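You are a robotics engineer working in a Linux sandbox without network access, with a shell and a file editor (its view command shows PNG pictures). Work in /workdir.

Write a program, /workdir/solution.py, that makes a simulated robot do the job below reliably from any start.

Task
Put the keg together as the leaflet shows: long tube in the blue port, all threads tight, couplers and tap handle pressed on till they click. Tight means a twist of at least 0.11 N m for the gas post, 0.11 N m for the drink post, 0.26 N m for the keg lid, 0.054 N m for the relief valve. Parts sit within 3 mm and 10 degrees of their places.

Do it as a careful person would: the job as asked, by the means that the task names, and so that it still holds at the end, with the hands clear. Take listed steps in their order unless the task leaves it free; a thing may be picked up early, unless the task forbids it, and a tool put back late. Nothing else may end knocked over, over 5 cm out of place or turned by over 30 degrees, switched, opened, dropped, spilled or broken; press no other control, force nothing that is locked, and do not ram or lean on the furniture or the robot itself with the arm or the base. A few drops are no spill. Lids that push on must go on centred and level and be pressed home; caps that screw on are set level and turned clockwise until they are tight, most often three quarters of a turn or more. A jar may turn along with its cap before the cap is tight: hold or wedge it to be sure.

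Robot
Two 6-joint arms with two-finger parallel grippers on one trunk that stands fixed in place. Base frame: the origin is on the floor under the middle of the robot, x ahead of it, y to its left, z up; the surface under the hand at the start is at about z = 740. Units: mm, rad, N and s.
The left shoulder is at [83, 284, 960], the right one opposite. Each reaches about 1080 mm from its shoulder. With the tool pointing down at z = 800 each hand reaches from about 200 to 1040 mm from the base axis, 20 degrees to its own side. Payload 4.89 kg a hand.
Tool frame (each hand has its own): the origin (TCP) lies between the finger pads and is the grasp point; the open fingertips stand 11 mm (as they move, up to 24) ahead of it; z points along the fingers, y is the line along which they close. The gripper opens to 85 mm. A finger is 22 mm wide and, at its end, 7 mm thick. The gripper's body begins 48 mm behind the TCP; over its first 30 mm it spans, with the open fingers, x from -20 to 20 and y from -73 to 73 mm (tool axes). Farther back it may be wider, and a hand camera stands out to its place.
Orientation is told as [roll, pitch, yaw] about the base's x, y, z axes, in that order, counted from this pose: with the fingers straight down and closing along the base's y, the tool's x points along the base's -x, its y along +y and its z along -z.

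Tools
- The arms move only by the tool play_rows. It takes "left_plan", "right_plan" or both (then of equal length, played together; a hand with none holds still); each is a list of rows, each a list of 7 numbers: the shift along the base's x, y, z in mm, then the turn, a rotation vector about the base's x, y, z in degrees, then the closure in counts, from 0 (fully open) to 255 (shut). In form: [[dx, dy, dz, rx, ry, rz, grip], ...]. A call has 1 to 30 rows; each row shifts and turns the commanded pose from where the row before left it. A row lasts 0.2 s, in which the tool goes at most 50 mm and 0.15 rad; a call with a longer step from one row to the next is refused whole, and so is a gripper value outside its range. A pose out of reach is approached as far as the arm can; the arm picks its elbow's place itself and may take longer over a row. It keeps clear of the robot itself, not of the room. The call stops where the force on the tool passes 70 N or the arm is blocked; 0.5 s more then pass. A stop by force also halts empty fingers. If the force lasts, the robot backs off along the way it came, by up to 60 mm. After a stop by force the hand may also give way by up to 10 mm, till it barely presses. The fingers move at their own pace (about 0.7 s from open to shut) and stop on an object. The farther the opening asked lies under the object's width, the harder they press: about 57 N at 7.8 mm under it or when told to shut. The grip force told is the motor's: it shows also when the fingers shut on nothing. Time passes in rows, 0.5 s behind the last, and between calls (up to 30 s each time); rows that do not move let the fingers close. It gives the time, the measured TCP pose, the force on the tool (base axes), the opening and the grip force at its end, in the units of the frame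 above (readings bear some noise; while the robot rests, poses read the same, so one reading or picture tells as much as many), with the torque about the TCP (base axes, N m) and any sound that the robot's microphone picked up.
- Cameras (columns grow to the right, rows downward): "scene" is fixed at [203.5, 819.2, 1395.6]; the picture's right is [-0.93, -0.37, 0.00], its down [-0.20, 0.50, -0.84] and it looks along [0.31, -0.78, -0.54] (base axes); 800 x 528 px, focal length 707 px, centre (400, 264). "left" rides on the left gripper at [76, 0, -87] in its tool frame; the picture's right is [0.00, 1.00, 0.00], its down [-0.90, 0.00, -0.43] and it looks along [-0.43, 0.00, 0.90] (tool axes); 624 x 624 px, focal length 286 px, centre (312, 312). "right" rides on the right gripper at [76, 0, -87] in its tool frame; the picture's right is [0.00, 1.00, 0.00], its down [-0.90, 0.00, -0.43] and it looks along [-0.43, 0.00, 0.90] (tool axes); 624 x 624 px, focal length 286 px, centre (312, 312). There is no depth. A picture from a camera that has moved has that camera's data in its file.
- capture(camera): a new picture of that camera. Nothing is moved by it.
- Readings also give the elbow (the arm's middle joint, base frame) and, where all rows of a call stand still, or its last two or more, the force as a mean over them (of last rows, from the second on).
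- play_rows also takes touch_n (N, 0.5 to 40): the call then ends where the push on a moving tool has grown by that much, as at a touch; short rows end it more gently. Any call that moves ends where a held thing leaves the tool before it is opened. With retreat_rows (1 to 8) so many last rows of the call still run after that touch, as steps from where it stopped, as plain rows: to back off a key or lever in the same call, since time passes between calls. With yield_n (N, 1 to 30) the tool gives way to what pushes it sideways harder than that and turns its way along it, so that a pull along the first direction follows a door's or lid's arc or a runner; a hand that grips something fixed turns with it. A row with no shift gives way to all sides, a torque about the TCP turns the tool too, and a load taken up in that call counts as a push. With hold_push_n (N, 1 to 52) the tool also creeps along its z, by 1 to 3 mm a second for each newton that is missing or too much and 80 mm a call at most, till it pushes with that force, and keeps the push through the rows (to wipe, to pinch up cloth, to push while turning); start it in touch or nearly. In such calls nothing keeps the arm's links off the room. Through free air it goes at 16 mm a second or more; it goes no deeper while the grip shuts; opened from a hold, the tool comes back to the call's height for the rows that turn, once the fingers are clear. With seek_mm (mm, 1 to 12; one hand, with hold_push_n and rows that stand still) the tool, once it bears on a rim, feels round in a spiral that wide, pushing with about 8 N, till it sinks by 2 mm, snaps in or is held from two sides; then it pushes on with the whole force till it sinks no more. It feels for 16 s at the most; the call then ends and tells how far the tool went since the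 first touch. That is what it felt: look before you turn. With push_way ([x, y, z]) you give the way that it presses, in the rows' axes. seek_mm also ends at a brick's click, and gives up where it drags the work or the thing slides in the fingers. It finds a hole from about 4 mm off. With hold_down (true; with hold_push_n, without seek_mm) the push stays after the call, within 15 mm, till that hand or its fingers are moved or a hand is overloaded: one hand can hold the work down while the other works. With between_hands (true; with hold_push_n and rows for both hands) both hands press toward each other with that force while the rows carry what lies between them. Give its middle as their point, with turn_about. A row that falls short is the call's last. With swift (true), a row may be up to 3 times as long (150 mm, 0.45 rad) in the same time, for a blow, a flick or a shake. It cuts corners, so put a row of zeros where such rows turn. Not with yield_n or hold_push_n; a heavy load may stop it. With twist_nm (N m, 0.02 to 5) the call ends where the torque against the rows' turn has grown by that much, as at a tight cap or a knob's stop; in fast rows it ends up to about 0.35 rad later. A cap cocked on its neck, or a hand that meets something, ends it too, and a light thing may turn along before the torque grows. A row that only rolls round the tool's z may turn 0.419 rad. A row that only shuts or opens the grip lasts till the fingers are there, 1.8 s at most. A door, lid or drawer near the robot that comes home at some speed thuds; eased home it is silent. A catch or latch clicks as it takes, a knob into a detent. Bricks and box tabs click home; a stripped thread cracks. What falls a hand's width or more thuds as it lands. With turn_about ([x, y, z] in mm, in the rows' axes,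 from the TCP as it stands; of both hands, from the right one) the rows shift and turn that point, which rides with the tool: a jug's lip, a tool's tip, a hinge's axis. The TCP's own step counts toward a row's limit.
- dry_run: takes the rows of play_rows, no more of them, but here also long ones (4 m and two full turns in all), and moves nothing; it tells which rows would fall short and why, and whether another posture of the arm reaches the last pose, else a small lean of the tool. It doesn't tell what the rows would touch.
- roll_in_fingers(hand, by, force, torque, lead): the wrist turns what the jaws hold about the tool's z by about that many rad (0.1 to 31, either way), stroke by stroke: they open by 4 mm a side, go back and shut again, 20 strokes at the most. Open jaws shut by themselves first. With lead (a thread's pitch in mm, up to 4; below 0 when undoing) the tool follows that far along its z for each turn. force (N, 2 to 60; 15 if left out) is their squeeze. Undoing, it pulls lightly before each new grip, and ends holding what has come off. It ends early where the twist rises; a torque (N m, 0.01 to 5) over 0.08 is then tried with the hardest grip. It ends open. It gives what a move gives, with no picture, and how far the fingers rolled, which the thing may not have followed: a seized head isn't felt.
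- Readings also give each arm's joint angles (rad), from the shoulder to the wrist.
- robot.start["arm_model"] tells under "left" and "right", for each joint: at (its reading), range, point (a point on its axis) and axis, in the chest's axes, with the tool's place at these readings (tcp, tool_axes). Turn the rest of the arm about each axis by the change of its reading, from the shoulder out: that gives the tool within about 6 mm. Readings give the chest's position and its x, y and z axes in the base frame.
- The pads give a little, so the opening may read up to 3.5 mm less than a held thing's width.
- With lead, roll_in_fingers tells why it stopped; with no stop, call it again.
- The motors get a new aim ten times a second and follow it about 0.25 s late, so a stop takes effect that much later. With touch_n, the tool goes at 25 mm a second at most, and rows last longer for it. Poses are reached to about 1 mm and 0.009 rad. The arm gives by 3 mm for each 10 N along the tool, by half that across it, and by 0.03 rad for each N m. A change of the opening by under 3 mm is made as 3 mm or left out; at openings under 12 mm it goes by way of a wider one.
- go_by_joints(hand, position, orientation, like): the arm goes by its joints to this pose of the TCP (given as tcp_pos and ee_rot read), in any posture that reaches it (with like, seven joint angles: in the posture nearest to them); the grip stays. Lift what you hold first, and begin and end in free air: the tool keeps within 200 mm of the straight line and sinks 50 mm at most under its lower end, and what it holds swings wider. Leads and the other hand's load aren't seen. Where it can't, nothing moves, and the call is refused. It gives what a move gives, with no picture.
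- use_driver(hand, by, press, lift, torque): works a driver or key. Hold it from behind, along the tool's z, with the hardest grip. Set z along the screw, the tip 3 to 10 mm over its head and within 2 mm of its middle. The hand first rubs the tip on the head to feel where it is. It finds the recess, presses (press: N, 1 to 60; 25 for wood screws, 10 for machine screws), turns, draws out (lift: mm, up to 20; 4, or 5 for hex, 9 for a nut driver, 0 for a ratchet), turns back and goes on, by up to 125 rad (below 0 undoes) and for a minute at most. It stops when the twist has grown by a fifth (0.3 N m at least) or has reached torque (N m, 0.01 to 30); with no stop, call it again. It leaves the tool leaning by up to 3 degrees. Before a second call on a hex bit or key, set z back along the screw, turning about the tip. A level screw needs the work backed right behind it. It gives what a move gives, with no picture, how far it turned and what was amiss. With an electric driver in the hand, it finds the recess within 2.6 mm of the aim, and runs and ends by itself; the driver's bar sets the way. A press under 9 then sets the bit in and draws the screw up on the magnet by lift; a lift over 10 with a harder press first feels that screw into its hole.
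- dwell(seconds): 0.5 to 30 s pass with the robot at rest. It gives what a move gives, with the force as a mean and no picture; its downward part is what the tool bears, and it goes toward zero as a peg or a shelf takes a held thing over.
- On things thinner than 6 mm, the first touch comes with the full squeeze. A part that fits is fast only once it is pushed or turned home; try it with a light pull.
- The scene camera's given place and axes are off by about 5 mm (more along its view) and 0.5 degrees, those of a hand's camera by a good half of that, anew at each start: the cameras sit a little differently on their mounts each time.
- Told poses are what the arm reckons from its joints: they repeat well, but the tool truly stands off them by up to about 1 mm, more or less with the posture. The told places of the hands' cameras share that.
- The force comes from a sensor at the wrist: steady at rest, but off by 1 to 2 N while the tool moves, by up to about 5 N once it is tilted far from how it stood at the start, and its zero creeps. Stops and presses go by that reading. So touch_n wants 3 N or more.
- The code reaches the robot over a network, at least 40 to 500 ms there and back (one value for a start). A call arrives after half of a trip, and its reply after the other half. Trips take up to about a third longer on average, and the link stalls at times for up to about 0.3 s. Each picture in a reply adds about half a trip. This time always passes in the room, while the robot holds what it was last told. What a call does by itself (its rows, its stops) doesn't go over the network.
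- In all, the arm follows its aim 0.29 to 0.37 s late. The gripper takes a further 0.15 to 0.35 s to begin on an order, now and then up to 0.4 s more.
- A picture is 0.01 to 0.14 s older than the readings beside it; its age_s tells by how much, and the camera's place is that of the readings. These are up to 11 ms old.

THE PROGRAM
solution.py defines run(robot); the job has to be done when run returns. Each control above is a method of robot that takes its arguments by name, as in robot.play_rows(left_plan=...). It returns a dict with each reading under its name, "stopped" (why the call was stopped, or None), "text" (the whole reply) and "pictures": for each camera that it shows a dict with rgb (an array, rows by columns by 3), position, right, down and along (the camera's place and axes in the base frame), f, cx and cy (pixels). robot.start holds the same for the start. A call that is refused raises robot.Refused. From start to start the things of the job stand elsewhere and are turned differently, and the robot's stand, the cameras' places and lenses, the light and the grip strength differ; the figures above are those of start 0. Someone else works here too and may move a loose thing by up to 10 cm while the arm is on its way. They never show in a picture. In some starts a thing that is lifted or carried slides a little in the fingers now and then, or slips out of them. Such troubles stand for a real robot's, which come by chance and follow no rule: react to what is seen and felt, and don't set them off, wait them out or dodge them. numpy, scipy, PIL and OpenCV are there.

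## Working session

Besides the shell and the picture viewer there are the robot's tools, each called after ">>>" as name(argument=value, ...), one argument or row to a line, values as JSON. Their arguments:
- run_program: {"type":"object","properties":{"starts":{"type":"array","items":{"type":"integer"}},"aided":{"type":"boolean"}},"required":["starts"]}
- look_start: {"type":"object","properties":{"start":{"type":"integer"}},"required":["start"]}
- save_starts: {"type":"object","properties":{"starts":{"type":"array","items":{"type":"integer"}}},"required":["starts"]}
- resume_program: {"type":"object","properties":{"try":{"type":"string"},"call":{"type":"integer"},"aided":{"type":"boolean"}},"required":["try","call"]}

Start 0 reads:
t: 0.0
left_tcp_pos: [627.0, 379.5, 1073.3]
left_ee_rot: [0.0, 0.003, -0.002]
left_wrist_force: [0.0, 0.0, 0.0]
left_moment: [0.0, 0.0, 0.0]
left_gripper_width: 85.2
left_grasp_force: 0.0
left_joint angles: [-0.166, 0.157, 0.0, 1.578, 1.731, 1.573, -0.169]
left_elbow: [127.0, 424.0, 1380.0]
right_tcp_pos: [542.1, -252.1, 1045.9]
right_ee_rot: [0.0, 0.002, 0.0]
right_wrist_force: [0.0, 0.0, 0.0]
right_moment: [0.0, 0.0, 0.0]
right_gripper_width: 85.2
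right_grasp_force: 0.0
right_joint angles: [0.07, 0.031, 0.0, 1.789, 1.819, 1.571, 0.07]
right_elbow: [72.9, -412.1, 1384.9]
chest position: [0.0, 0.0, 960.2]
chest axes: [[1.0, 0.0, 0.0], [0.0, 1.0, 0.0], [0.0, 0.0, 1.0]]
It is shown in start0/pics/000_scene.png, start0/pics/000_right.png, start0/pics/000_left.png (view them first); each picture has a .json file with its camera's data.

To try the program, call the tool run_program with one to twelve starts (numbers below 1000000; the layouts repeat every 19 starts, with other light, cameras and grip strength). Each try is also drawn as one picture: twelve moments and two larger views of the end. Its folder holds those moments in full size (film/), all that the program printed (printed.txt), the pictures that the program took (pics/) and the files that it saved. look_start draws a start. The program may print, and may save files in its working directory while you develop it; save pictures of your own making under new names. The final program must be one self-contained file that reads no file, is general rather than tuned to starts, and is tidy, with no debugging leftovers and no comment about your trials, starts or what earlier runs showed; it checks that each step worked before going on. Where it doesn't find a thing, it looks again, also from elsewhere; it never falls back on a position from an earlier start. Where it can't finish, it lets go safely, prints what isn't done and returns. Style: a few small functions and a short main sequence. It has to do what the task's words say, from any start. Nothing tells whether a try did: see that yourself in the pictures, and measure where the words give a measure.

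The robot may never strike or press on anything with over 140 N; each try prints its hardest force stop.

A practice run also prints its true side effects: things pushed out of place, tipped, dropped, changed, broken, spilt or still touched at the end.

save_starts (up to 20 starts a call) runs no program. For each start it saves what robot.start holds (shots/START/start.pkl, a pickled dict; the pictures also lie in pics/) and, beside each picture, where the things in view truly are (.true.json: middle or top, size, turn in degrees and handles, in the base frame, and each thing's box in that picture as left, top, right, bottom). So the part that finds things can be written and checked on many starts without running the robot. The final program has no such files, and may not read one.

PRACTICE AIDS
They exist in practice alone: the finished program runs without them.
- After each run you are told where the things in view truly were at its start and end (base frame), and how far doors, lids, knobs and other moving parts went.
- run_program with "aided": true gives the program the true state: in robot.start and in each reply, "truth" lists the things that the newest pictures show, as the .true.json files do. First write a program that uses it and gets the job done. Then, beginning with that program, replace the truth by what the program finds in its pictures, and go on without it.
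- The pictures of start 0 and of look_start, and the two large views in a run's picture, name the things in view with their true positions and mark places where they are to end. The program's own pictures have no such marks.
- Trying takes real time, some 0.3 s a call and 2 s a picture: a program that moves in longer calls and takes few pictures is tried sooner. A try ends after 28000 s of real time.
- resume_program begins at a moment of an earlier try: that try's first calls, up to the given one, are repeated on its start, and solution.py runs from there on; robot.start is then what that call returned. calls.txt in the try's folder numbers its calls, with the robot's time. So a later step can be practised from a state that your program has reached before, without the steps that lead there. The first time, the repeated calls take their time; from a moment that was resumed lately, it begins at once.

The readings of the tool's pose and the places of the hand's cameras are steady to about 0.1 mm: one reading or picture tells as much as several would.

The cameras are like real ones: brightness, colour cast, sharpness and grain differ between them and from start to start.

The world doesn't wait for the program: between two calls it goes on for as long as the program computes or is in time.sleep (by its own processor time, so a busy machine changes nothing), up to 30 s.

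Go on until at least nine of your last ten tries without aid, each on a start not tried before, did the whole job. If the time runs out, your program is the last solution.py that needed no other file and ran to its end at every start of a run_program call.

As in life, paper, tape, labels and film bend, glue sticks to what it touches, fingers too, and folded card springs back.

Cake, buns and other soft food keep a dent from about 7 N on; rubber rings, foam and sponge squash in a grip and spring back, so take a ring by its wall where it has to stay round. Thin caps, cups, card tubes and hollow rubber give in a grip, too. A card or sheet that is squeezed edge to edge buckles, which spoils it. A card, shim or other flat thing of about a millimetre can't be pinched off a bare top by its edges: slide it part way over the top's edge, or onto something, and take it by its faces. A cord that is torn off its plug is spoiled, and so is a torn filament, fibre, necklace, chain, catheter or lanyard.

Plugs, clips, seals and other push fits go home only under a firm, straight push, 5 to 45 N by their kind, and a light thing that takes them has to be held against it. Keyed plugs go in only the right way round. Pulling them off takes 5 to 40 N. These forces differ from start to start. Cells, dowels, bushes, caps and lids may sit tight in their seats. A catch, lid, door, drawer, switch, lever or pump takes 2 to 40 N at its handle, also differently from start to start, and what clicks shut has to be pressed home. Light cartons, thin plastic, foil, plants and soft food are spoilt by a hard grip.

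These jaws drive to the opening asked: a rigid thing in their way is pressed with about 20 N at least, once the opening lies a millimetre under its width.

```bash
cd /workdir; ls -laR . | head -50; cat start0/pics/*.json; nproc; free -g; python3 -V; pip list 2>/dev/null
```

```text
.:
total 16
drwxr-xr-x  4 agent agent 4096 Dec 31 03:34 .
drwxr-xr-x 22 root  root  4096 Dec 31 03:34 ..
drwxr-xr-x  2 agent agent 4096 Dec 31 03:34 pics
drwxr-xr-x  3 agent agent 4096 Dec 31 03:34 start0

./pics:
total 8
drwxr-xr-x 2 agent agent 4096 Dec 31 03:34 .
drwxr-xr-x 4 agent agent 4096 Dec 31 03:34 ..

./start0:
total 12
drwxr-xr-x 3 agent agent 4096 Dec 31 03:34 .
drwxr-xr-x 4 agent agent 4096 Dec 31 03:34 ..
drwxr-xr-x 2 agent agent 4096 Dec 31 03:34 pics

./start0/pics:
total 1752
drwxr-xr-x 2 agent agent   4096 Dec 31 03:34 .
drwxr-xr-x 3 agent agent   4096 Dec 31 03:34 ..
-rw-r--r-- 1 agent agent    192 Jan  1  1970 000_left.json
-rw-r--r-- 1 agent agent 574048 Jan  1  1970 000_left.png
-rw-r--r-- 1 agent agent    195 Jan  1  1970 000_right.json
-rw-r--r-- 1 agent agent 572965 Jan  1  1970 000_right.png
-rw-r--r-- 1 agent agent    193 Jan  1  1970 000_scene.json
-rw-r--r-- 1 agent agent 620572 Jan  1  1970 000_scene.png
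{"position": [552.0, 379.4, 1160.3], "right": [0.002, 1.0, 0.0004], "down": [0.9044, -0.002, 0.4267], "along": [0.4267, -0.0005, -0.9044], "f": 285.5, "cx": 312.0, "cy": 312.0, "age_s": 0.045}{"position": [465.9, -251.3, 1133.1], "right": [-0.0003, 1.0, -0.001], "down": [0.9034, 0.0007, 0.4289], "along": [0.4289, -0.0008, -0.9034], "f": 285.5, "cx": 312.0, "cy": 312.0, "age_s": 0.035}{"position": [203.5, 819.2, 1395.6], "right": [-0.93, -0.3675, 0.0], "down": [-0.1977, 0.5002, -0.843], "along": [0.3098, -0.784, -0.5379], "f": 707.2, "cx": 400.0, "cy": 264.0, "age_s": 0.087}2
               total        used        free      shared  buff/cache   available
Mem:               3           0           3           0           0           3
Swap:              0           0           0
Python 3.13.15
```

View /workdir/start0/pics/000_scene.png

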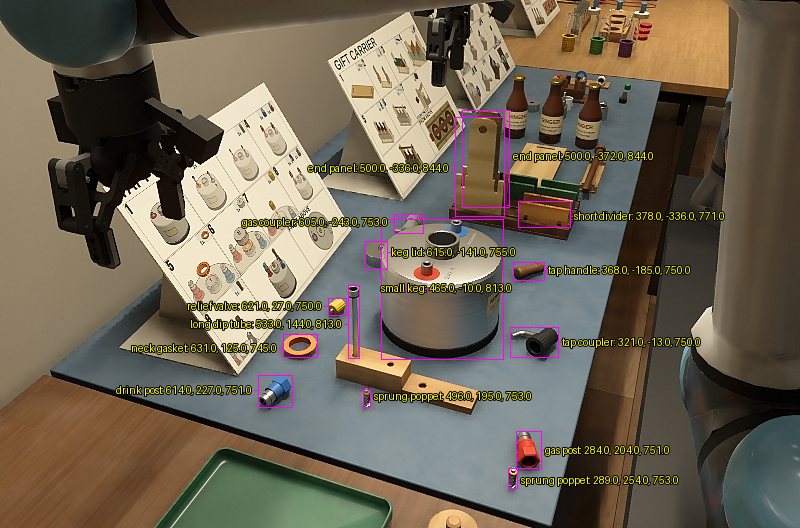

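View /workdir/start0/pics/000_right.png

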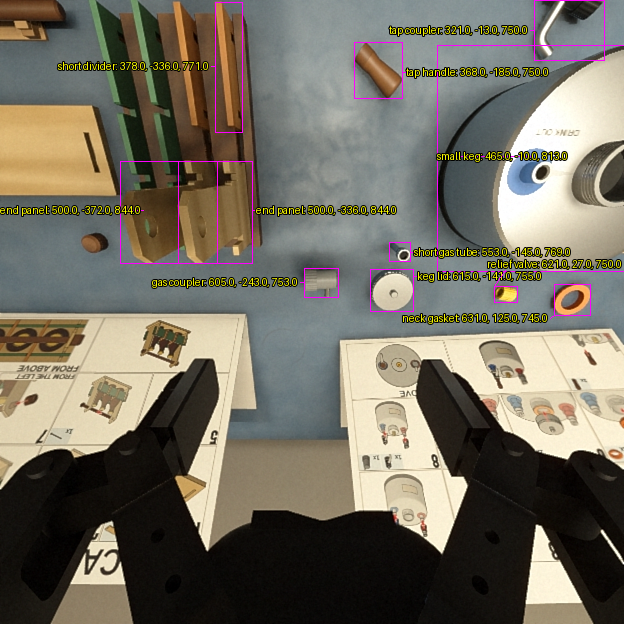

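View /workdir/start0/pics/000_left.png

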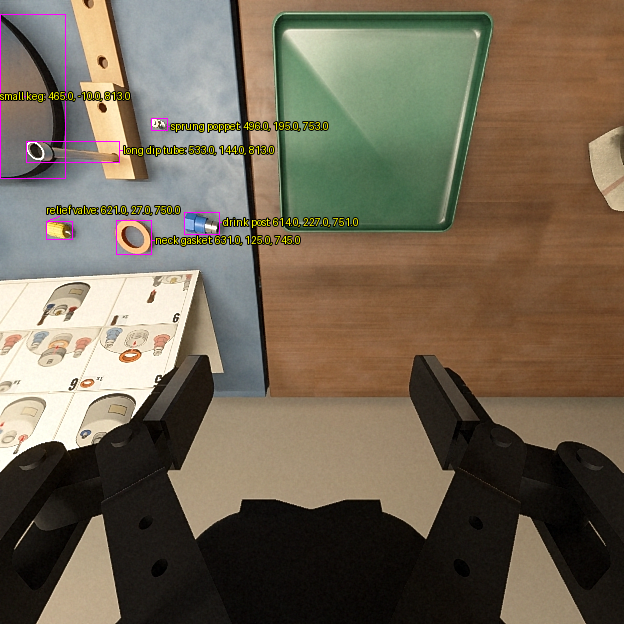

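>>> save_starts(
  starts=[0,1,2,3,4,5,6,7,8,9,10,11,12,13,14,15,16,17,18],
)

```text
shots/0: start.pkl, pics/000_scene.true.json, pics/000_right.true.json, pics/000_left.true.json
shots/1: start.pkl, pics/000_scene.true.json, pics/000_right.true.json, pics/000_left.true.json
shots/2: start.pkl, pics/000_scene.true.json, pics/000_right.true.json, pics/000_left.true.json
shots/3: start.pkl, pics/000_scene.true.json, pics/000_right.true.json, pics/000_left.true.json
shots/4: start.pkl, pics/000_scene.true.json, pics/000_right.true.json, pics/000_left.true.json
shots/5: start.pkl, pics/000_scene.true.json, pics/000_right.true.json, pics/000_left.true.json
shots/6: start.pkl, pics/000_scene.true.json, pics/000_right.true.json, pics/000_left.true.json
shots/7: start.pkl, pics/000_scene.true.json, pics/000_right.true.json, pics/000_left.true.json
shots/8: start.pkl, pics/000_scene.true.json, pics/000_right.true.json, pics/000_left.true.json
shots/9: start.pkl, pics/000_scene.true.json, pics/000_right.true.json, pics/000_left.true.json
shots/10: start.pkl, pics/000_scene.true.json, pics/000_right.true.json, pics/000_left.true.json
shots/11: start.pkl, pics/000_scene.true.json, pics/000_right.true.json, pics/000_left.true.json
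shots/12: start.pkl, pics/000_scene.true.json, pics/000_right.true.json, pics/000_left.true.json
shots/13: start.pkl, pics/000_scene.true.json, pics/000_right.true.json, pics/000_left.true.json
shots/14: start.pkl, pics/000_scene.true.json, pics/000_right.true.json, pics/000_left.true.json
shots/15: start.pkl, pics/000_scene.true.json, pics/000_right.true.json, pics/000_left.true.json
shots/16: start.pkl, pics/000_scene.true.json, pics/000_right.true.json, pics/000_left.true.json
shots/17: start.pkl, pics/000_scene.true.json, pics/000_right.true.json, pics/000_left.true.json
shots/18: start.pkl, pics/000_scene.true.json, pics/000_right.true.json, pics/000_left.true.json
```

```bash
cd /workdir; mkdir -p dev view; cat > dev/lay.py <<'E'
import json,pickle,glob
from PIL import Image
for s in range(19):
    th={}
    for c in ['scene','left','right']:
        for t in json.load(open(f'shots/{s}/pics/000_{c}.true.json'))['things']:
            th[(t['name'],tuple(t['centre']))]=t
    d=pickle.load(open(f'shots/{s}/start.pkl','rb'))
    print('==',s,d['left_tcp_pos'],d['right_tcp_pos'],d['pictures']['scene']['position'],d['pictures']['left']['f'],d['pictures']['right']['f'],d['chest position'])
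    print('; '.join(f"{k[0]} {[int(x) for x in k[1]]} y{t['yaw']:.0f} t{t['tilt']}" for k,t in sorted(th.items())))
for n in range(4):
    im=Image.new('RGB',(1600,528*3))
    for i in range(6):
        s=n*6+i
        if s<19: im.paste(Image.open(f'shots/{s}/pics/000_scene.png'),(i%2*800,i//2*528))
    im.save(f'view/sc{n}.png')
E
python3 dev/lay.py
```

```text
== 0 [627.0, 379.5, 1073.3] [542.1, -252.1, 1045.9] [ 203.5  819.2 1395.6] 285.5 285.5 [0.0, 0.0, 960.2]
drink post [614, 227, 751] y78 t93; end panel [500, -372, 844] y-90 t0; end panel [500, -336, 844] y-90 t0; gas coupler [605, -243, 753] y17 t94; gas post [284, 204, 751] y-68 t93; keg lid [615, -141, 755] y115 t0; long dip tube [533, 144, 813] y-90 t0; neck gasket [631, 125, 745] y166 t0; relief valve [621, 27, 750] y78 t90; short divider [378, -336, 771] y-90 t0; short gas tube [553, -145, 769] y-102 t0; small keg [465, -10, 813] y-91 t0; sprung poppet [289, 254, 753] y114 t0; sprung poppet [496, 195, 753] y-81 t0; tap coupler [321, -13, 750] y-40 t95; tap handle [368, -185, 750] y147 t87
== 1 [525.9, 194.8, 1047.8] [626.4, -319.1, 1110.8] [ -20.8    2.4 2148.7] 285.5 285.5 [0.0, 0.1, 959.9]
drink post [262, 96, 751] y-161 t93; end panel [450, -422, 844] y-90 t0; end panel [450, -386, 844] y-90 t0; gas coupler [559, 19, 753] y99 t94; gas post [230, 196, 751] y-68 t93; keg leaflet [732, -125, 873] y-87 t0; keg lid [547, -179, 755] y-79 t0; long dip tube [513, 162, 813] y-72 t0; neck gasket [549, -268, 745] y34 t0; relief valve [549, -75, 750] y-58 t90; short gas tube [200, -58, 769] y83 t0; small keg [364, -51, 813] y-177 t0; sprung poppet [339, 226, 753] y-45 t0; tap coupler [405, -263, 750] y-83 t95; tap handle [235, -200, 750] y172 t87; tube rack [443, 140, 757] y-72 t0
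== 2 [557.5, 239.3, 1073.2] [578.4, -361.3, 1115.5] [ 191.7 -201.5 1782.8] 285.5 285.5 [0.2, -0.2, 960.0]
drink post [521, 140, 751] y122 t93; end panel [550, -422, 844] y-90 t0; end panel [550, -386, 844] y-90 t0; gas coupler [570, -261, 753] y-41 t94; gas post [341, 180, 751] y162 t93; keg lid [451, -258, 755] y65 t0; long dip tube [515, 63, 813] y-94 t0; neck gasket [374, -48, 745] y95 t0; relief valve [481, -336, 750] y-148 t90; short gas tube [628, -113, 769] y50 t0; side slat [490, -458, 771] y0 t0; small keg [506, -83, 813] y-88 t0; sprung poppet [315, 87, 753] y-4 t0; sprung poppet [605, 53, 753] y152 t0; tap coupler [303, -55, 750] y-101 t95; tap handle [335, -196, 750] y175 t87
== 3 [519.0, 210.9, 1091.2] [529.4, -183.9, 1125.0] [ 187.3  -22.4 1773.5] 285.5 285.5 [-0.0, -0.0, 960.0]
drink post [676, 145, 751] y-104 t93; end panel [550, -386, 844] y-90 t0; gas coupler [549, -250, 753] y-116 t94; gas post [361, 200, 751] y-117 t93; keg lid [415, -197, 755] y-151 t0; long dip tube [566, 113, 813] y-100 t0; neck gasket [643, 18, 745] y-177 t0; relief valve [370, -13, 750] y48 t90; short gas tube [501, 222, 769] y2 t0; small keg [504, -28, 813] y-86 t0; sprung poppet [298, -97, 753] y166 t0; sprung poppet [387, 29, 753] y-55 t0; tap coupler [683, -69, 750] y56 t95; tap handle [685, -274, 750] y108 t87; tube rack [494, 125, 757] y-100 t0; wooden lid [380, 295, 754] y-90 t0
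== 4 [665.7, 342.2, 1064.3] [687.9, -322.6, 1053.9] [ 150.8   -4.3 2093.6] 285.5 285.5 [0.1, -0.0, 959.7]
drink post [650, 296, 751] y149 t93; end panel [600, -322, 844] y-90 t0; end panel [600, -286, 844] y-90 t0; gas coupler [540, -234, 753] y-139 t94; gas post [709, 139, 751] y-158 t93; keg lid [621, -112, 755] y33 t0; long dip tube [533, 200, 813] y-94 t0; neck gasket [414, -88, 745] y175 t0; relief valve [611, -192, 750] y96 t90; short gas tube [636, 60, 769] y-139 t0; side slat [540, -358, 771] y0 t0; small keg [493, 67, 813] y85 t0; sprung poppet [524, 283, 753] y-78 t0; sprung poppet [763, 118, 753] y-72 t0; tap coupler [425, -175, 750] y-169 t95; tap handle [521, -124, 750] y-27 t87
== 5 [646.0, 195.5, 1064.1] [527.8, -312.3, 1075.1] [ 215.7  375.4 1583.9] 285.5 285.5 [0.0, -0.1, 960.1]
drink post [334, 69, 751] y152 t93; end panel [550, -472, 844] y-90 t0; end panel [550, -436, 844] y-90 t0; gas coupler [334, -127, 753] y-131 t94; gas post [533, 188, 751] y113 t93; keg lid [458, -334, 755] y-23 t0; long dip tube [544, 82, 813] y-102 t0; neck gasket [420, -244, 745] y-8 t0; relief valve [610, -358, 750] y-89 t90; short divider [428, -436, 771] y-90 t0; short gas tube [319, 23, 769] y72 t0; small keg [528, -95, 813] y-94 t0; sprung poppet [596, 132, 753] y167 t0; sprung poppet [623, 94, 753] y-39 t0; tap coupler [651, -261, 750] y147 t95; tap handle [351, -303, 750] y-9 t87
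== 6 [525.1, 194.1, 1108.5] [601.4, -338.6, 1080.0] [ 357.5   11.6 1767.9] 285.5 285.5 [-0.0, -0.2, 960.0]
drink post [399, 110, 751] y120 t93; end panel [600, -472, 844] y-90 t0; end panel [600, -436, 844] y-90 t0; gas coupler [363, -292, 753] y-126 t94; gas post [519, 152, 751] y162 t93; keg lid [467, -263, 755] y-84 t0; long dip tube [618, 34, 813] y-97 t0; neck gasket [631, -263, 745] y100 t0; relief valve [678, 60, 750] y-173 t90; short divider [478, -436, 771] y-90 t0; short gas tube [376, -19, 769] y-131 t0; small keg [536, -117, 813] y-83 t0; sprung poppet [409, -154, 753] y9 t0; sprung poppet [560, 100, 753] y-5 t0; tap coupler [585, -357, 750] y-22 t95; tap handle [729, -54, 750] y167 t87
== 7 [485.5, 342.6, 1068.6] [549.3, -111.3, 1126.6] [  55.5  401.2 1566.5] 285.5 285.5 [0.0, 0.1, 959.9]
drink post [680, 14, 751] y140 t93; gas coupler [341, -261, 753] y32 t94; gas post [657, 152, 751] y-77 t93; keg lid [702, -63, 755] y-115 t0; long dip tube [566, 212, 813] y-70 t0; neck gasket [563, -186, 745] y-175 t0; relief valve [315, -179, 750] y-24 t90; short gas tube [359, 8, 769] y96 t0; small keg [504, 20, 813] y-89 t0; small sieve [380, 427, 748] y-90 t0; sprung poppet [371, 120, 753] y141 t0; sprung poppet [495, -106, 753] y-45 t0; tap coupler [387, -152, 750] y-163 t95; tap handle [319, 151, 750] y174 t87; tube rack [497, 187, 757] y-70 t0; wooden lid [380, 345, 754] y-90 t0
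== 8 [611.2, 374.7, 1064.3] [540.9, -148.5, 1118.3] [  99.   813.2 1380.4] 285.5 285.5 [-0.1, 0.1, 960.0]
drink post [473, 217, 751] y85 t93; enamel tray [460, 455, 750] y-90 t0; end panel [450, -372, 844] y-90 t0; end panel [450, -336, 844] y-90 t0; gas coupler [344, -192, 753] y-26 t94; gas post [261, 240, 751] y34 t93; keg lid [237, 117, 755] y153 t0; long dip tube [481, 130, 813] y-92 t0; neck gasket [435, -188, 745] y101 t0; relief valve [262, -142, 750] y104 t90; short gas tube [544, 92, 769] y-18 t0; small keg [417, -15, 813] y-82 t0; sprung poppet [284, 8, 753] y8 t0; sprung poppet [328, 232, 753] y74 t0; tap coupler [238, -70, 750] y-50 t95; tap handle [248, 17, 750] y171 t87
== 9 [550.2, 107.2, 1112.5] [613.4, -281.3, 1030.1] [  47.5  173.5 2073. ] 285.5 285.5 [-0.1, 0.1, 960.0]
drink post [270, 91, 751] y165 t93; end panel [500, -422, 844] y-90 t0; end panel [500, -386, 844] y-90 t0; gas coupler [581, -334, 753] y-164 t94; gas post [328, 7, 751] y-29 t93; keg leaflet [803, -159, 873] y-87 t0; keg lid [255, -313, 755] y-104 t0; long dip tube [514, 134, 813] y-97 t0; neck gasket [486, -277, 745] y74 t0; relief valve [344, -169, 750] y5 t90; short gas tube [662, 93, 769] y23 t0; small keg [455, -45, 813] y-90 t0; sprung poppet [290, 142, 753] y39 t0; sprung poppet [343, 67, 753] y-23 t0; tap coupler [623, -63, 750] y60 t95; tap handle [409, -284, 750] y173 t87
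== 10 [536.7, 160.3, 1115.7] [651.7, -395.3, 1109.6] [ 183.4  567.1 1418.6] 285.5 285.5 [0.1, -0.1, 960.1]
drink post [380, 155, 751] y89 t93; end panel [550, -422, 844] y-90 t0; end panel [550, -386, 844] y-90 t0; gas coupler [539, -241, 753] y-84 t94; gas post [646, -43, 751] y-128 t93; keg lid [344, -19, 755] y-17 t0; long dip tube [607, 116, 813] y-97 t0; neck gasket [662, -225, 745] y41 t0; relief valve [648, -316, 750] y26 t90; short gas tube [428, -150, 769] y-90 t0; small keg [487, -36, 813] y-90 t0; sprung poppet [330, 89, 753] y167 t0; sprung poppet [442, 178, 753] y36 t0; tap coupler [453, -225, 750] y24 t95; tap handle [497, -316, 750] y158 t87; tube rack [534, 126, 757] y-97 t0
== 11 [647.8, 339.0, 1035.1] [536.6, -161.8, 1083.0] [ 172.4  114.2 1788.8] 285.5 285.5 [0.0, 0.0, 959.8]
drink post [406, 345, 751] y31 t93; end panel [450, -272, 844] y-90 t0; end panel [450, -236, 844] y-90 t0; gas coupler [261, 22, 753] y169 t94; gas post [544, 320, 751] y-118 t93; keg leaflet [731, 134, 873] y-93 t0; keg lid [525, -95, 755] y-36 t0; long dip tube [473, 277, 813] y-77 t0; neck gasket [257, -68, 745] y-121 t0; relief valve [349, -126, 750] y161 t90; short gas tube [583, 48, 769] y48 t0; small keg [443, 78, 813] y-80 t0; sprung poppet [590, -19, 753] y0 t0; sprung poppet [601, 211, 753] y-167 t0; tap coupler [280, -166, 750] y-92 t95; tap handle [521, -176, 750] y-142 t87
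== 12 [521.0, 325.4, 1118.4] [629.6, -203.7, 1099.6] [ 160.4 -869.1 1565.1] 285.5 285.5 [0.2, 0.2, 960.0]
drink post [291, -48, 751] y176 t93; end panel [500, -372, 844] y-90 t0; end panel [500, -336, 844] y-90 t0; gas coupler [499, -178, 753] y1 t94; gas post [610, 119, 751] y107 t93; keg leaflet [766, 9, 873] y-91 t0; keg lid [398, -197, 755] y8 t0; long dip tube [523, 150, 813] y-90 t0; neck gasket [368, -117, 745] y102 t0; relief valve [628, -15, 750] y-79 t90; short gas tube [347, -1, 769] y-101 t0; small keg [477, 23, 813] y-87 t0; sprung poppet [274, -169, 753] y-3 t0; sprung poppet [455, 239, 753] y-170 t0; tap coupler [607, -131, 750] y-131 t95; tap handle [290, 23, 750] y116 t87
== 13 [604.9, 424.9, 1033.1] [534.1, -170.5, 1122.4] [ 117.7 -238.9 1639.9] 285.5 285.5 [-0.1, 0.0, 960.0]
drink post [690, 130, 751] y67 t93; enamel tray [610, 505, 750] y-90 t0; end panel [600, -286, 844] y-90 t0; gas coupler [586, 89, 753] y-71 t94; gas post [569, 302, 751] y-111 t93; keg lid [458, -167, 755] y10 t0; long dip tube [632, 200, 813] y-90 t0; neck gasket [666, -113, 745] y-84 t0; relief valve [587, -197, 750] y172 t90; short gas tube [467, 258, 769] y32 t0; small keg [433, 59, 813] y-83 t0; sprung poppet [513, 286, 753] y-126 t0; sprung poppet [553, 32, 753] y124 t0; tap coupler [615, -17, 750] y-24 t95; tap handle [710, -5, 750] y61 t87; wooden lid [430, 395, 754] y-90 t0
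== 14 [536.4, 163.6, 1053.6] [571.7, -235.2, 1040.8] [  44.7  865.9 1603.7] 285.5 285.5 [-0.0, 0.1, 960.0]
drink post [574, 157, 751] y-14 t93; end panel [500, -372, 844] y-90 t0; end panel [500, -336, 844] y-90 t0; gas coupler [460, -159, 753] y156 t94; gas post [481, 249, 751] y16 t93; keg lid [291, -80, 755] y-147 t0; long dip tube [505, 147, 813] y-102 t0; neck gasket [577, -136, 745] y96 t0; relief valve [651, -225, 750] y52 t90; short gas tube [548, 242, 769] y-48 t0; small keg [441, -11, 813] y-87 t0; sprung poppet [314, -6, 753] y75 t0; sprung poppet [583, 231, 753] y91 t0; tap coupler [484, -269, 750] y-63 t95; tap handle [396, -220, 750] y-72 t87; tube rack [434, 162, 757] y-102 t0
== 15 [643.0, 281.7, 1033.9] [580.5, -241.9, 1081.9] [ 307.4 -719.7 1467.6] 285.5 285.5 [-0.1, -0.0, 960.1]
drink post [727, 64, 751] y-100 t93; end panel [600, -372, 844] y-90 t0; end panel [600, -336, 844] y-90 t0; gas coupler [402, -269, 753] y-18 t94; gas post [396, 216, 751] y-43 t93; keg lid [403, -146, 755] y-46 t0; long dip tube [675, 167, 813] y-82 t0; neck gasket [422, 48, 745] y-177 t0; relief valve [482, -222, 750] y-77 t90; short gas tube [437, 131, 769] y-138 t0; small keg [568, 8, 813] y-92 t0; sprung poppet [365, -66, 753] y74 t0; sprung poppet [438, 170, 753] y161 t0; tap coupler [579, -151, 750] y-132 t95; tap handle [692, -117, 750] y98 t87; tube rack [603, 157, 757] y-82 t0
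== 16 [593.4, 257.9, 1071.7] [686.1, -224.8, 1036.1] [ 235.   632.1 1472. ] 285.5 285.5 [0.0, -0.0, 960.0]
drink post [323, 187, 751] y-58 t93; end panel [450, -422, 844] y-90 t0; end panel [450, -386, 844] y-90 t0; gas coupler [575, -101, 753] y171 t94; gas post [484, 178, 751] y53 t93; keg leaflet [767, 0, 873] y-89 t0; keg lid [446, -298, 755] y9 t0; long dip tube [449, 109, 813] y-91 t0; neck gasket [599, -203, 745] y113 t0; relief valve [253, -293, 750] y157 t90; short gas tube [242, 139, 769] y-96 t0; small keg [405, -45, 813] y-90 t0; sprung poppet [252, -97, 753] y158 t0; sprung poppet [280, -51, 753] y-169 t0; tap coupler [230, 17, 750] y-120 t95; tap handle [320, -234, 750] y-11 t87
== 17 [594.9, 430.0, 1028.9] [613.8, -184.4, 1032.5] [ 197.4 -122.4 1801.1] 285.5 285.5 [0.1, 0.1, 960.2]
drink post [245, 234, 751] y-61 t93; enamel tray [460, 555, 750] y-90 t0; end panel [450, -272, 844] y-90 t0; end panel [450, -236, 844] y-90 t0; gas coupler [409, -169, 753] y180 t94; gas post [225, 127, 751] y5 t93; keg leaflet [710, 156, 873] y-87 t0; keg lid [554, -115, 755] y-35 t0; long dip tube [506, 286, 813] y-89 t0; neck gasket [554, 185, 745] y63 t0; relief valve [560, 92, 750] y-157 t90; short gas tube [281, 290, 769] y143 t0; small keg [365, 77, 813] y-101 t0; tap coupler [542, -13, 750] y-15 t95; tap handle [373, -109, 750] y176 t87; tube rack [433, 284, 757] y-89 t0
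== 18 [515.2, 356.8, 1061.2] [523.6, -200.1, 1092.4] [ 201.   764.3 1391.4] 285.5 285.5 [0.1, -0.1, 960.1]
drink post [349, 273, 751] y-62 t93; enamel tray [460, 505, 750] y-90 t0; end panel [450, -322, 844] y-90 t0; end panel [450, -286, 844] y-90 t0; gas coupler [285, -103, 753] y-96 t94; gas post [243, 155, 751] y100 t93; keg lid [403, -124, 755] y28 t0; long dip tube [473, 200, 813] y-90 t0; neck gasket [557, -114, 745] y-83 t0; relief valve [252, -180, 750] y-36 t90; short gas tube [507, 322, 769] y83 t0; small keg [396, 71, 813] y-89 t0; sprung poppet [349, -44, 753] y-37 t0; sprung poppet [454, 265, 753] y169 t0; tap coupler [486, -222, 750] y-15 t95; tap handle [532, 61, 750] y-127 t87
```

View /workdir/view/sc0.png

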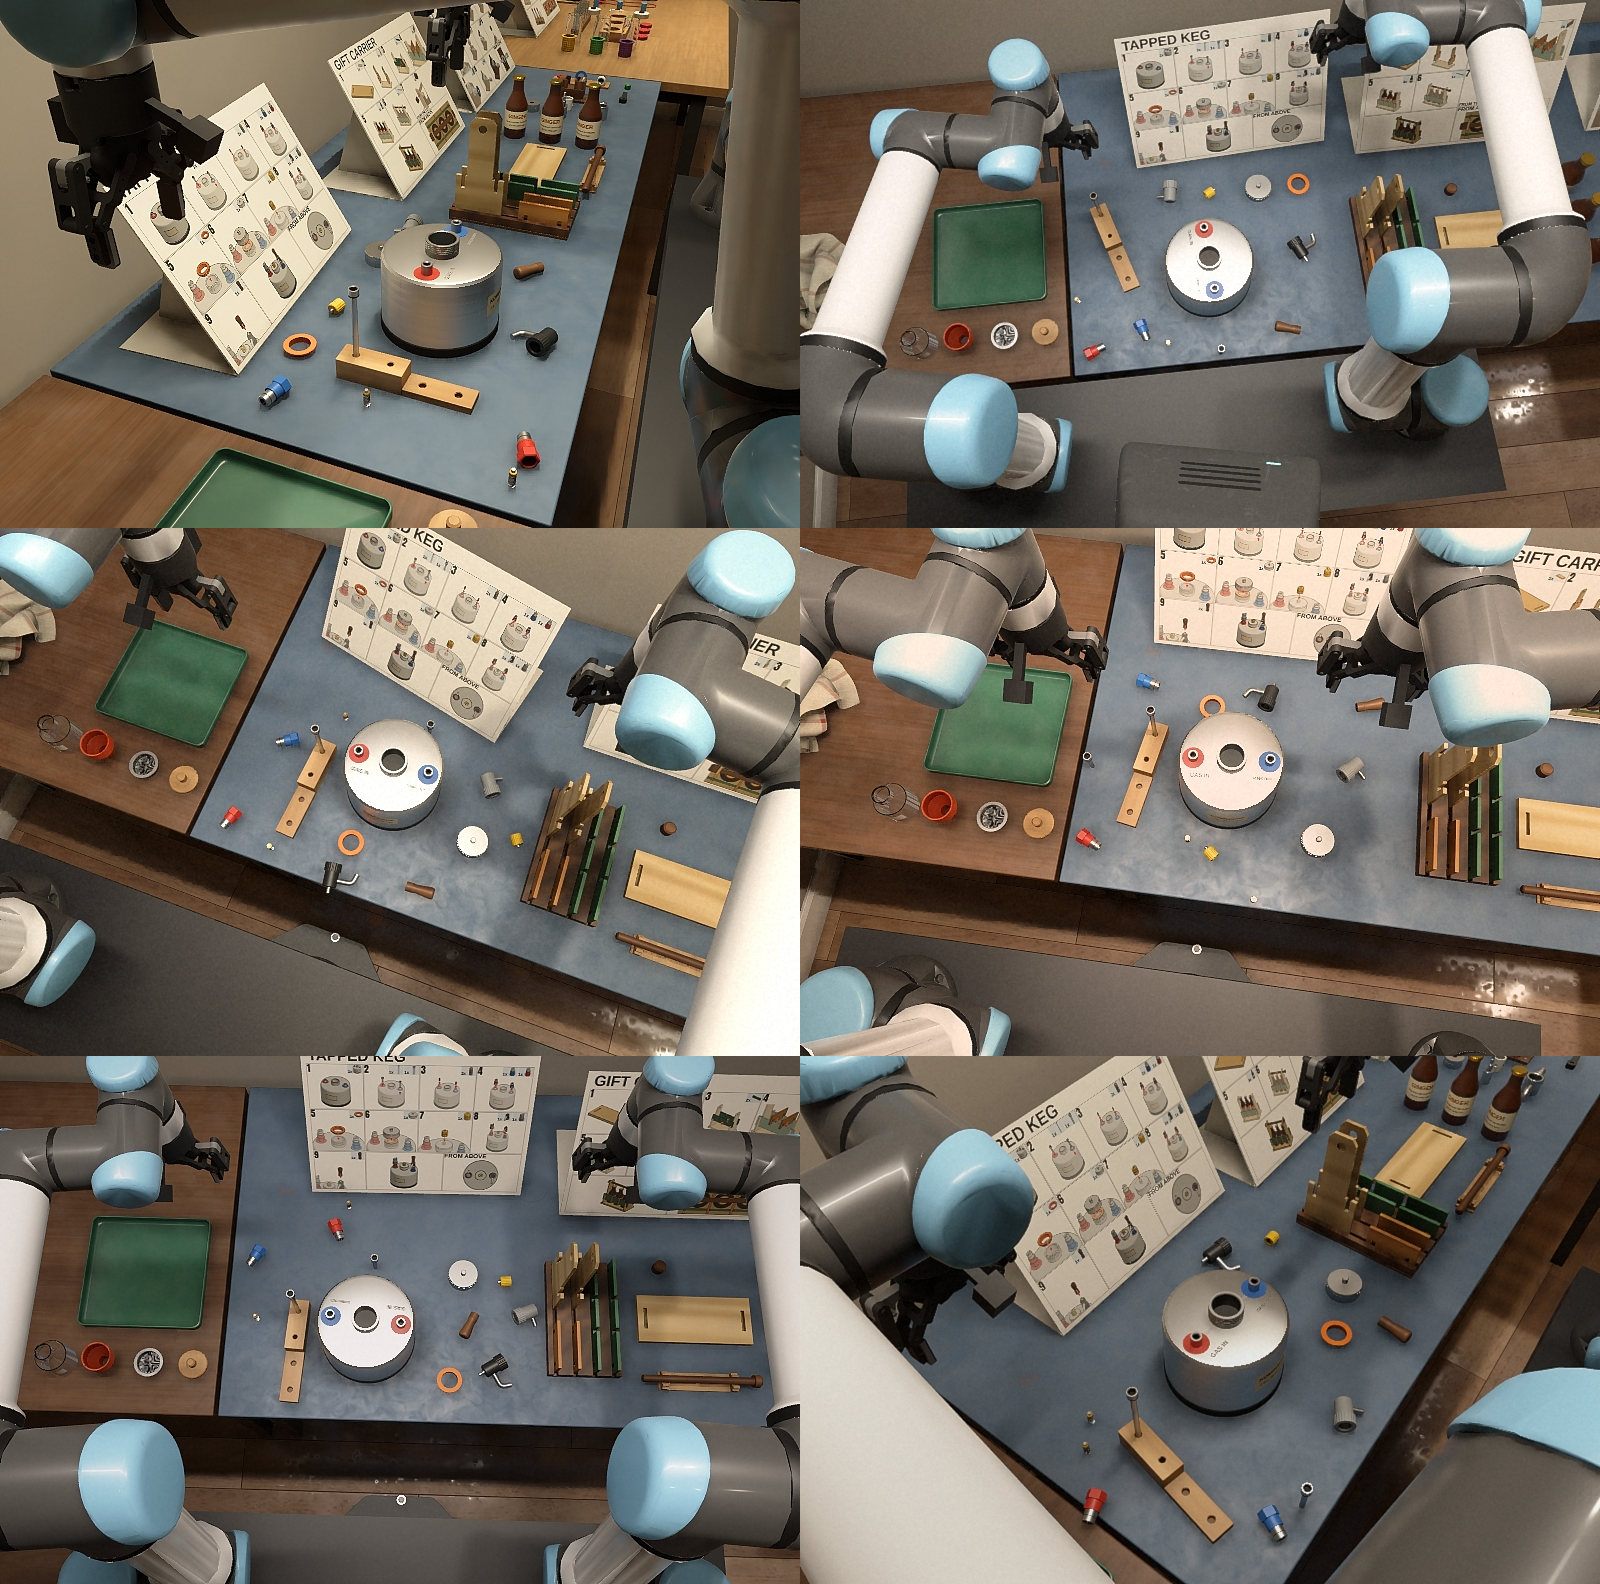

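View /workdir/view/sc1.png

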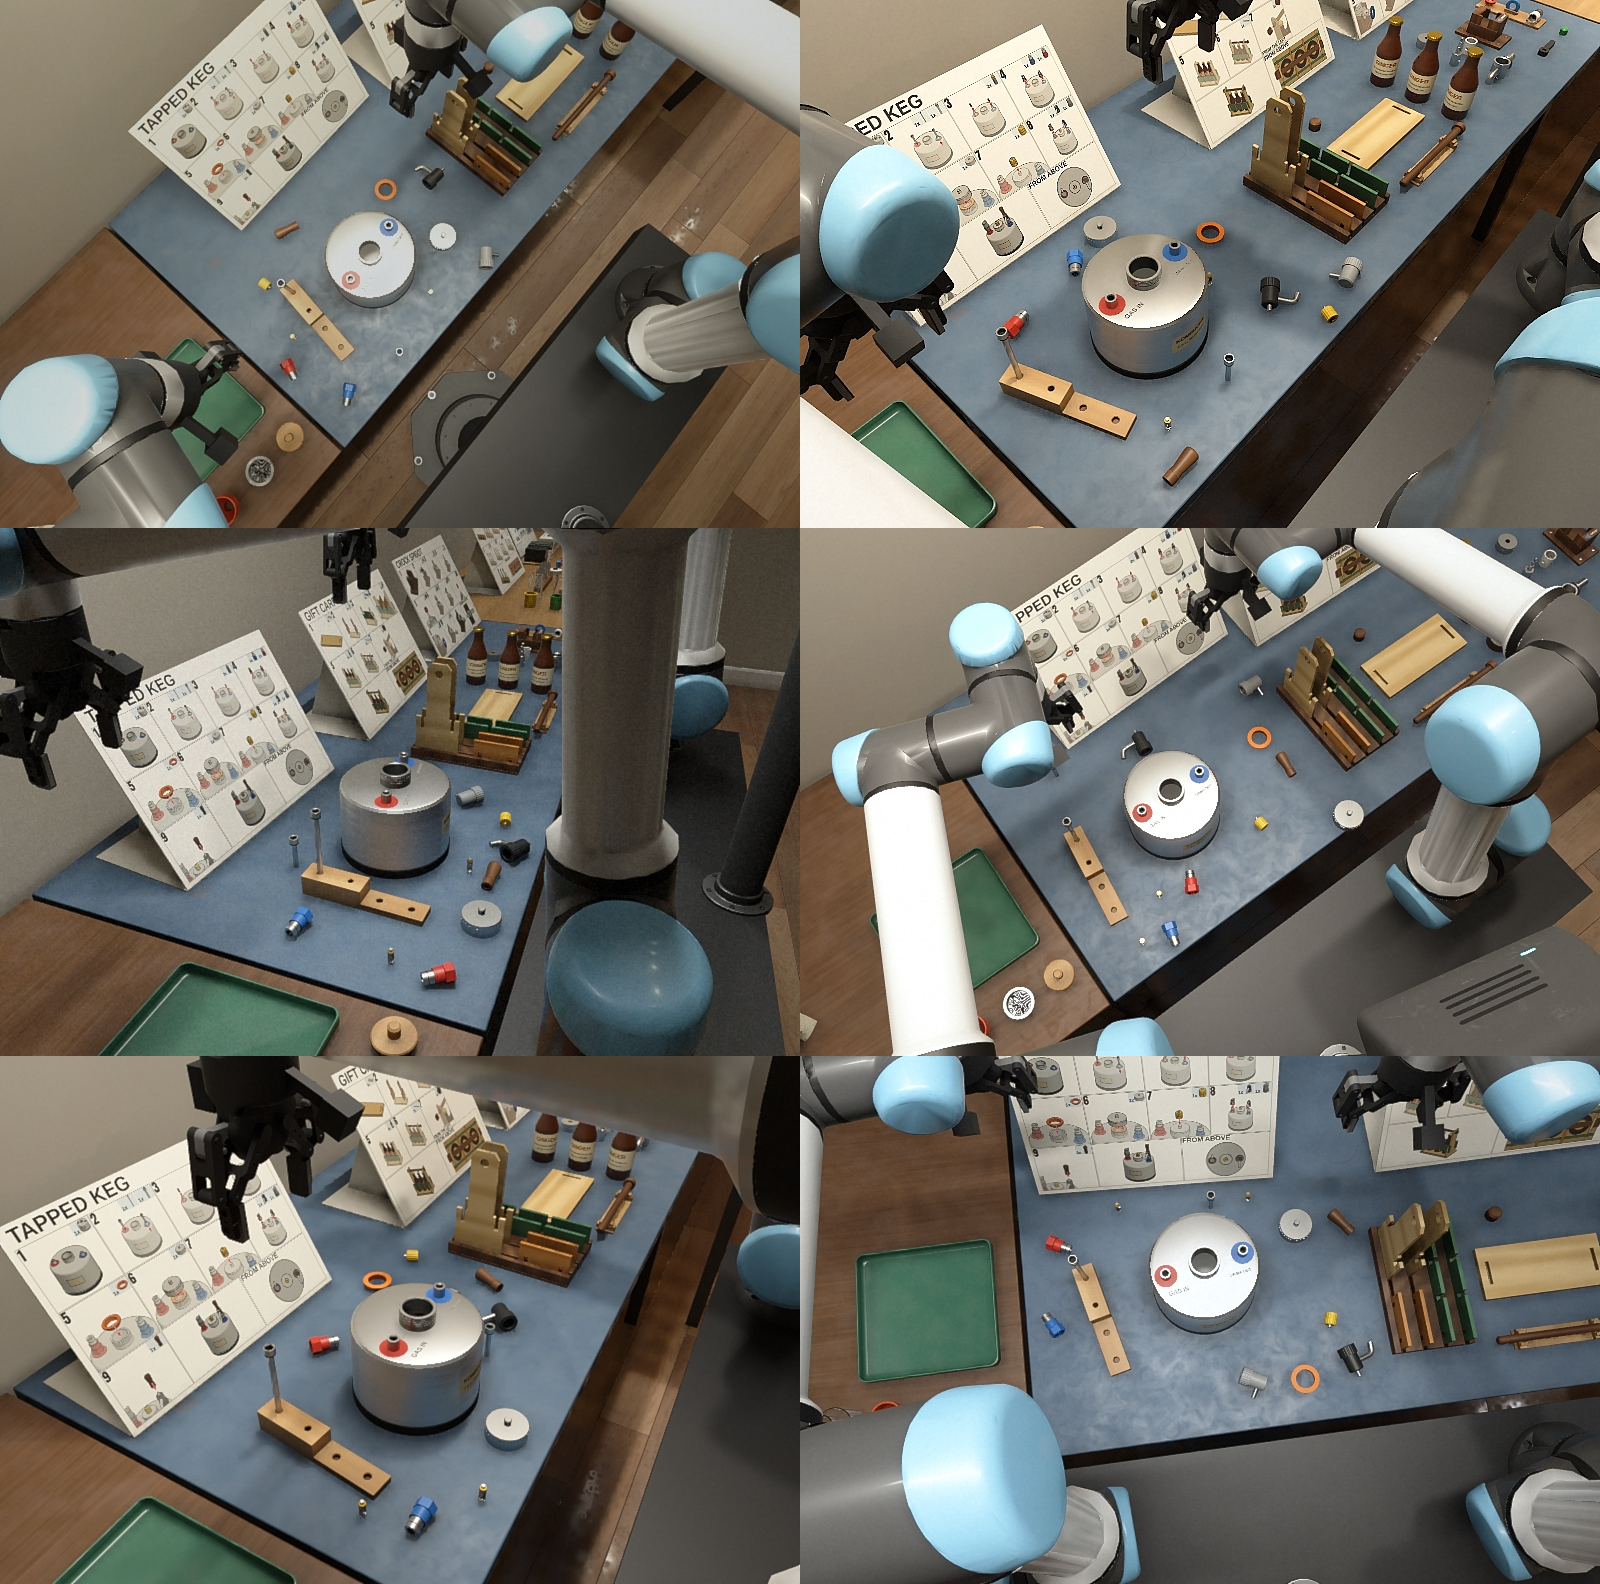

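View /workdir/view/sc2.png

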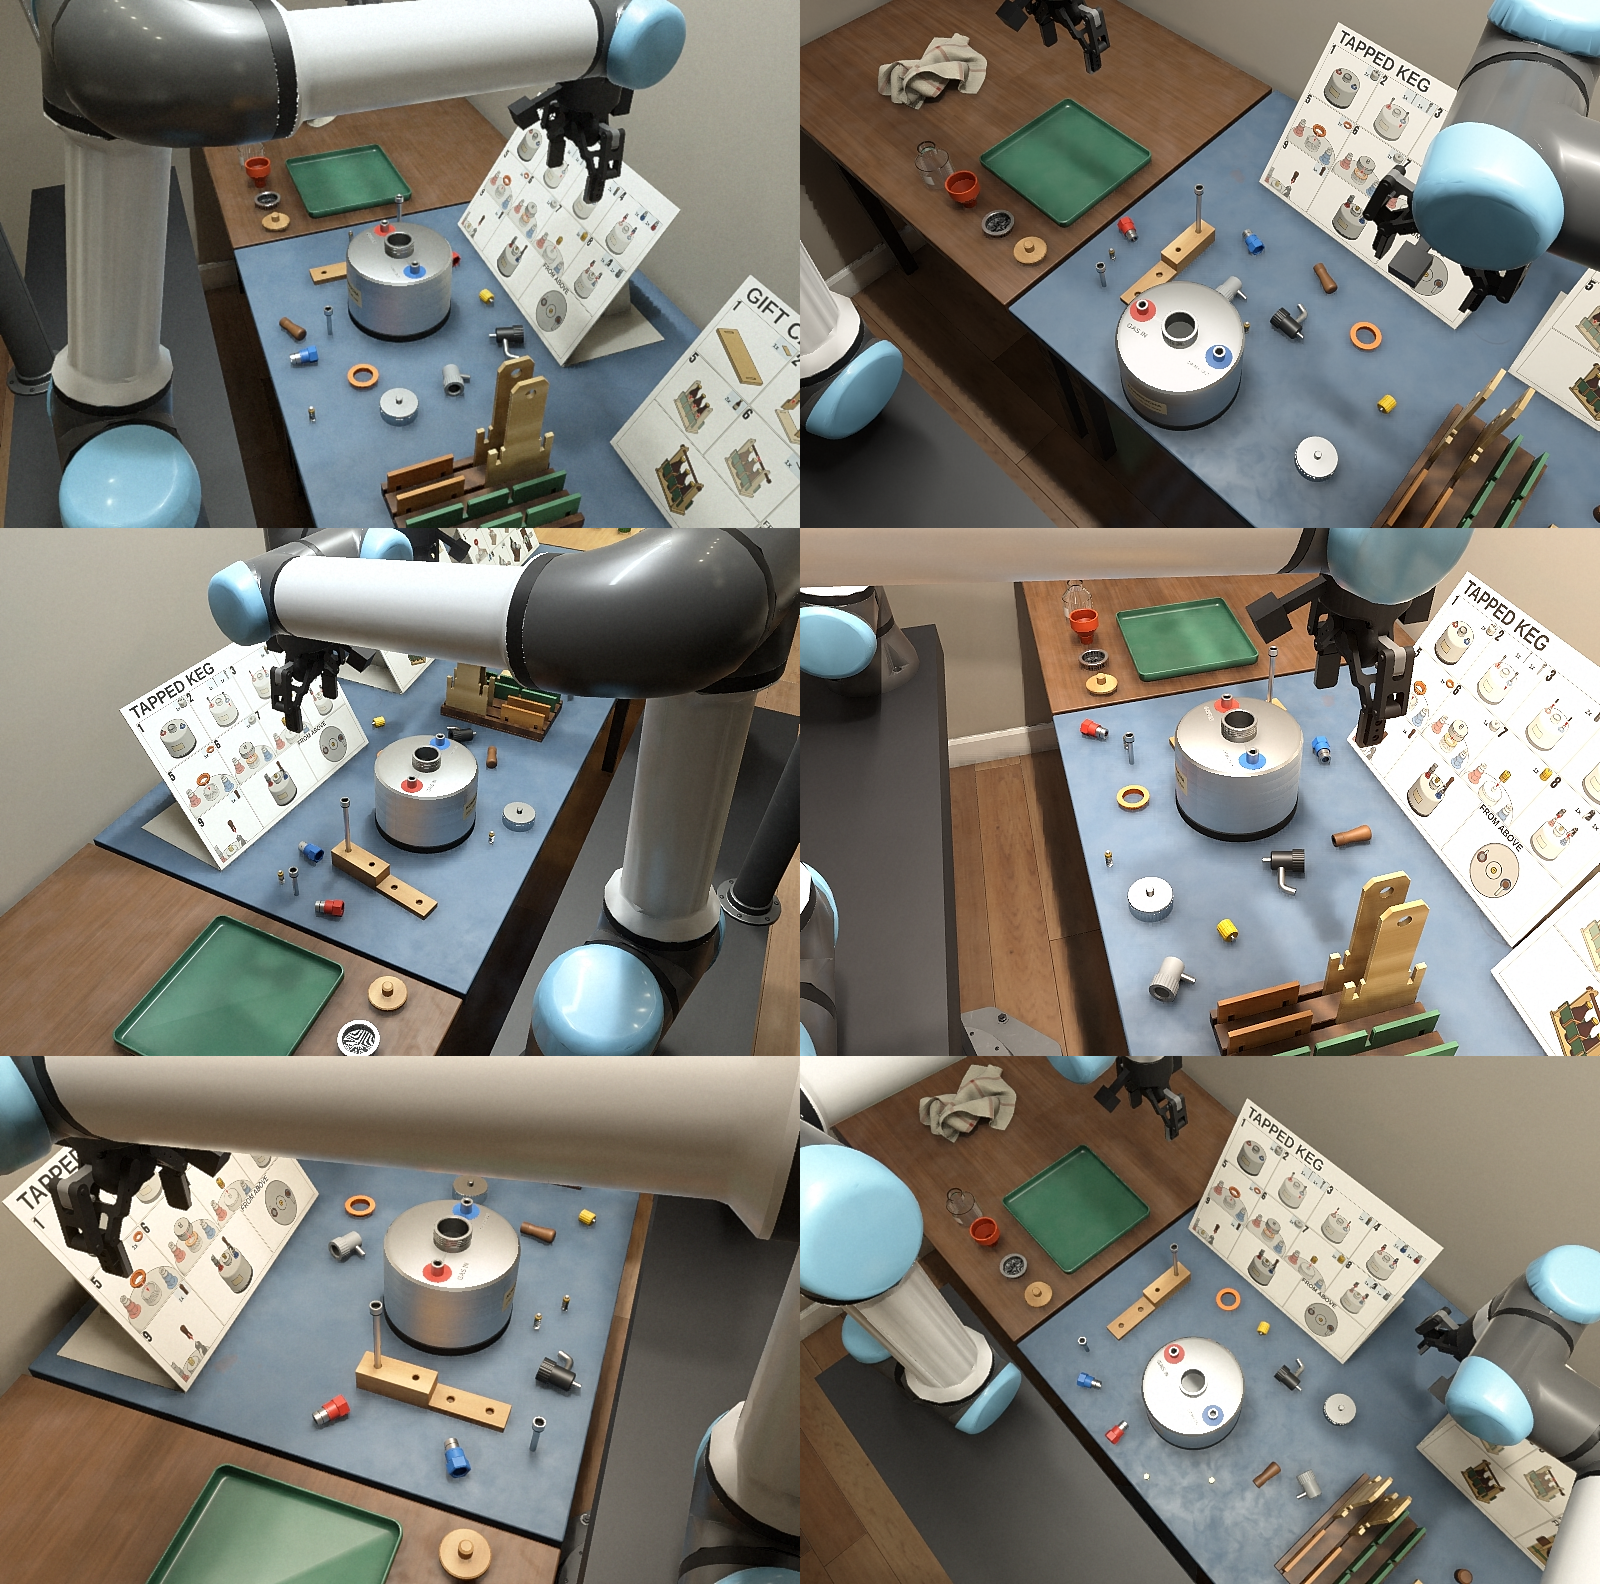

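>>> look_start(
  start=4,
)

```text
t: 0.0
left_tcp_pos: [665.7, 342.2, 1064.3]
left_ee_rot: [0.0, 0.0, 0.002]
left_wrist_force: [0.0, 0.0, 0.0]
left_moment: [0.0, 0.0, 0.0]
left_gripper_width: 85.1
left_grasp_force: 0.1
left_joint angles: [-0.093, 0.26, 0.0, 1.477, 1.737, 1.571, -0.093]
left_elbow: [169.0, 423.0, 1371.1]
right_tcp_pos: [687.9, -322.6, 1053.9]
right_ee_rot: [0.0, 0.0, 0.0]
right_wrist_force: [0.0, 0.0, 0.0]
right_moment: [0.0, 0.0, 0.0]
right_gripper_width: 85.1
right_grasp_force: 0.0
right_joint angles: [-0.059, 0.323, 0.0, 1.421, 1.744, 1.571, -0.059]
right_elbow: [195.0, -420.9, 1363.2]
chest position: [0.1, -0.0, 959.7]
chest axes: [[1.0, 0.0004, 0.0], [-0.0004, 1.0, 0.0], [0.0, 0.0, 1.0]]
pictures: runs/002_start4/pics/000_scene.png, runs/002_start4/pics/000_right.png, runs/002_start4/pics/000_left.png
```

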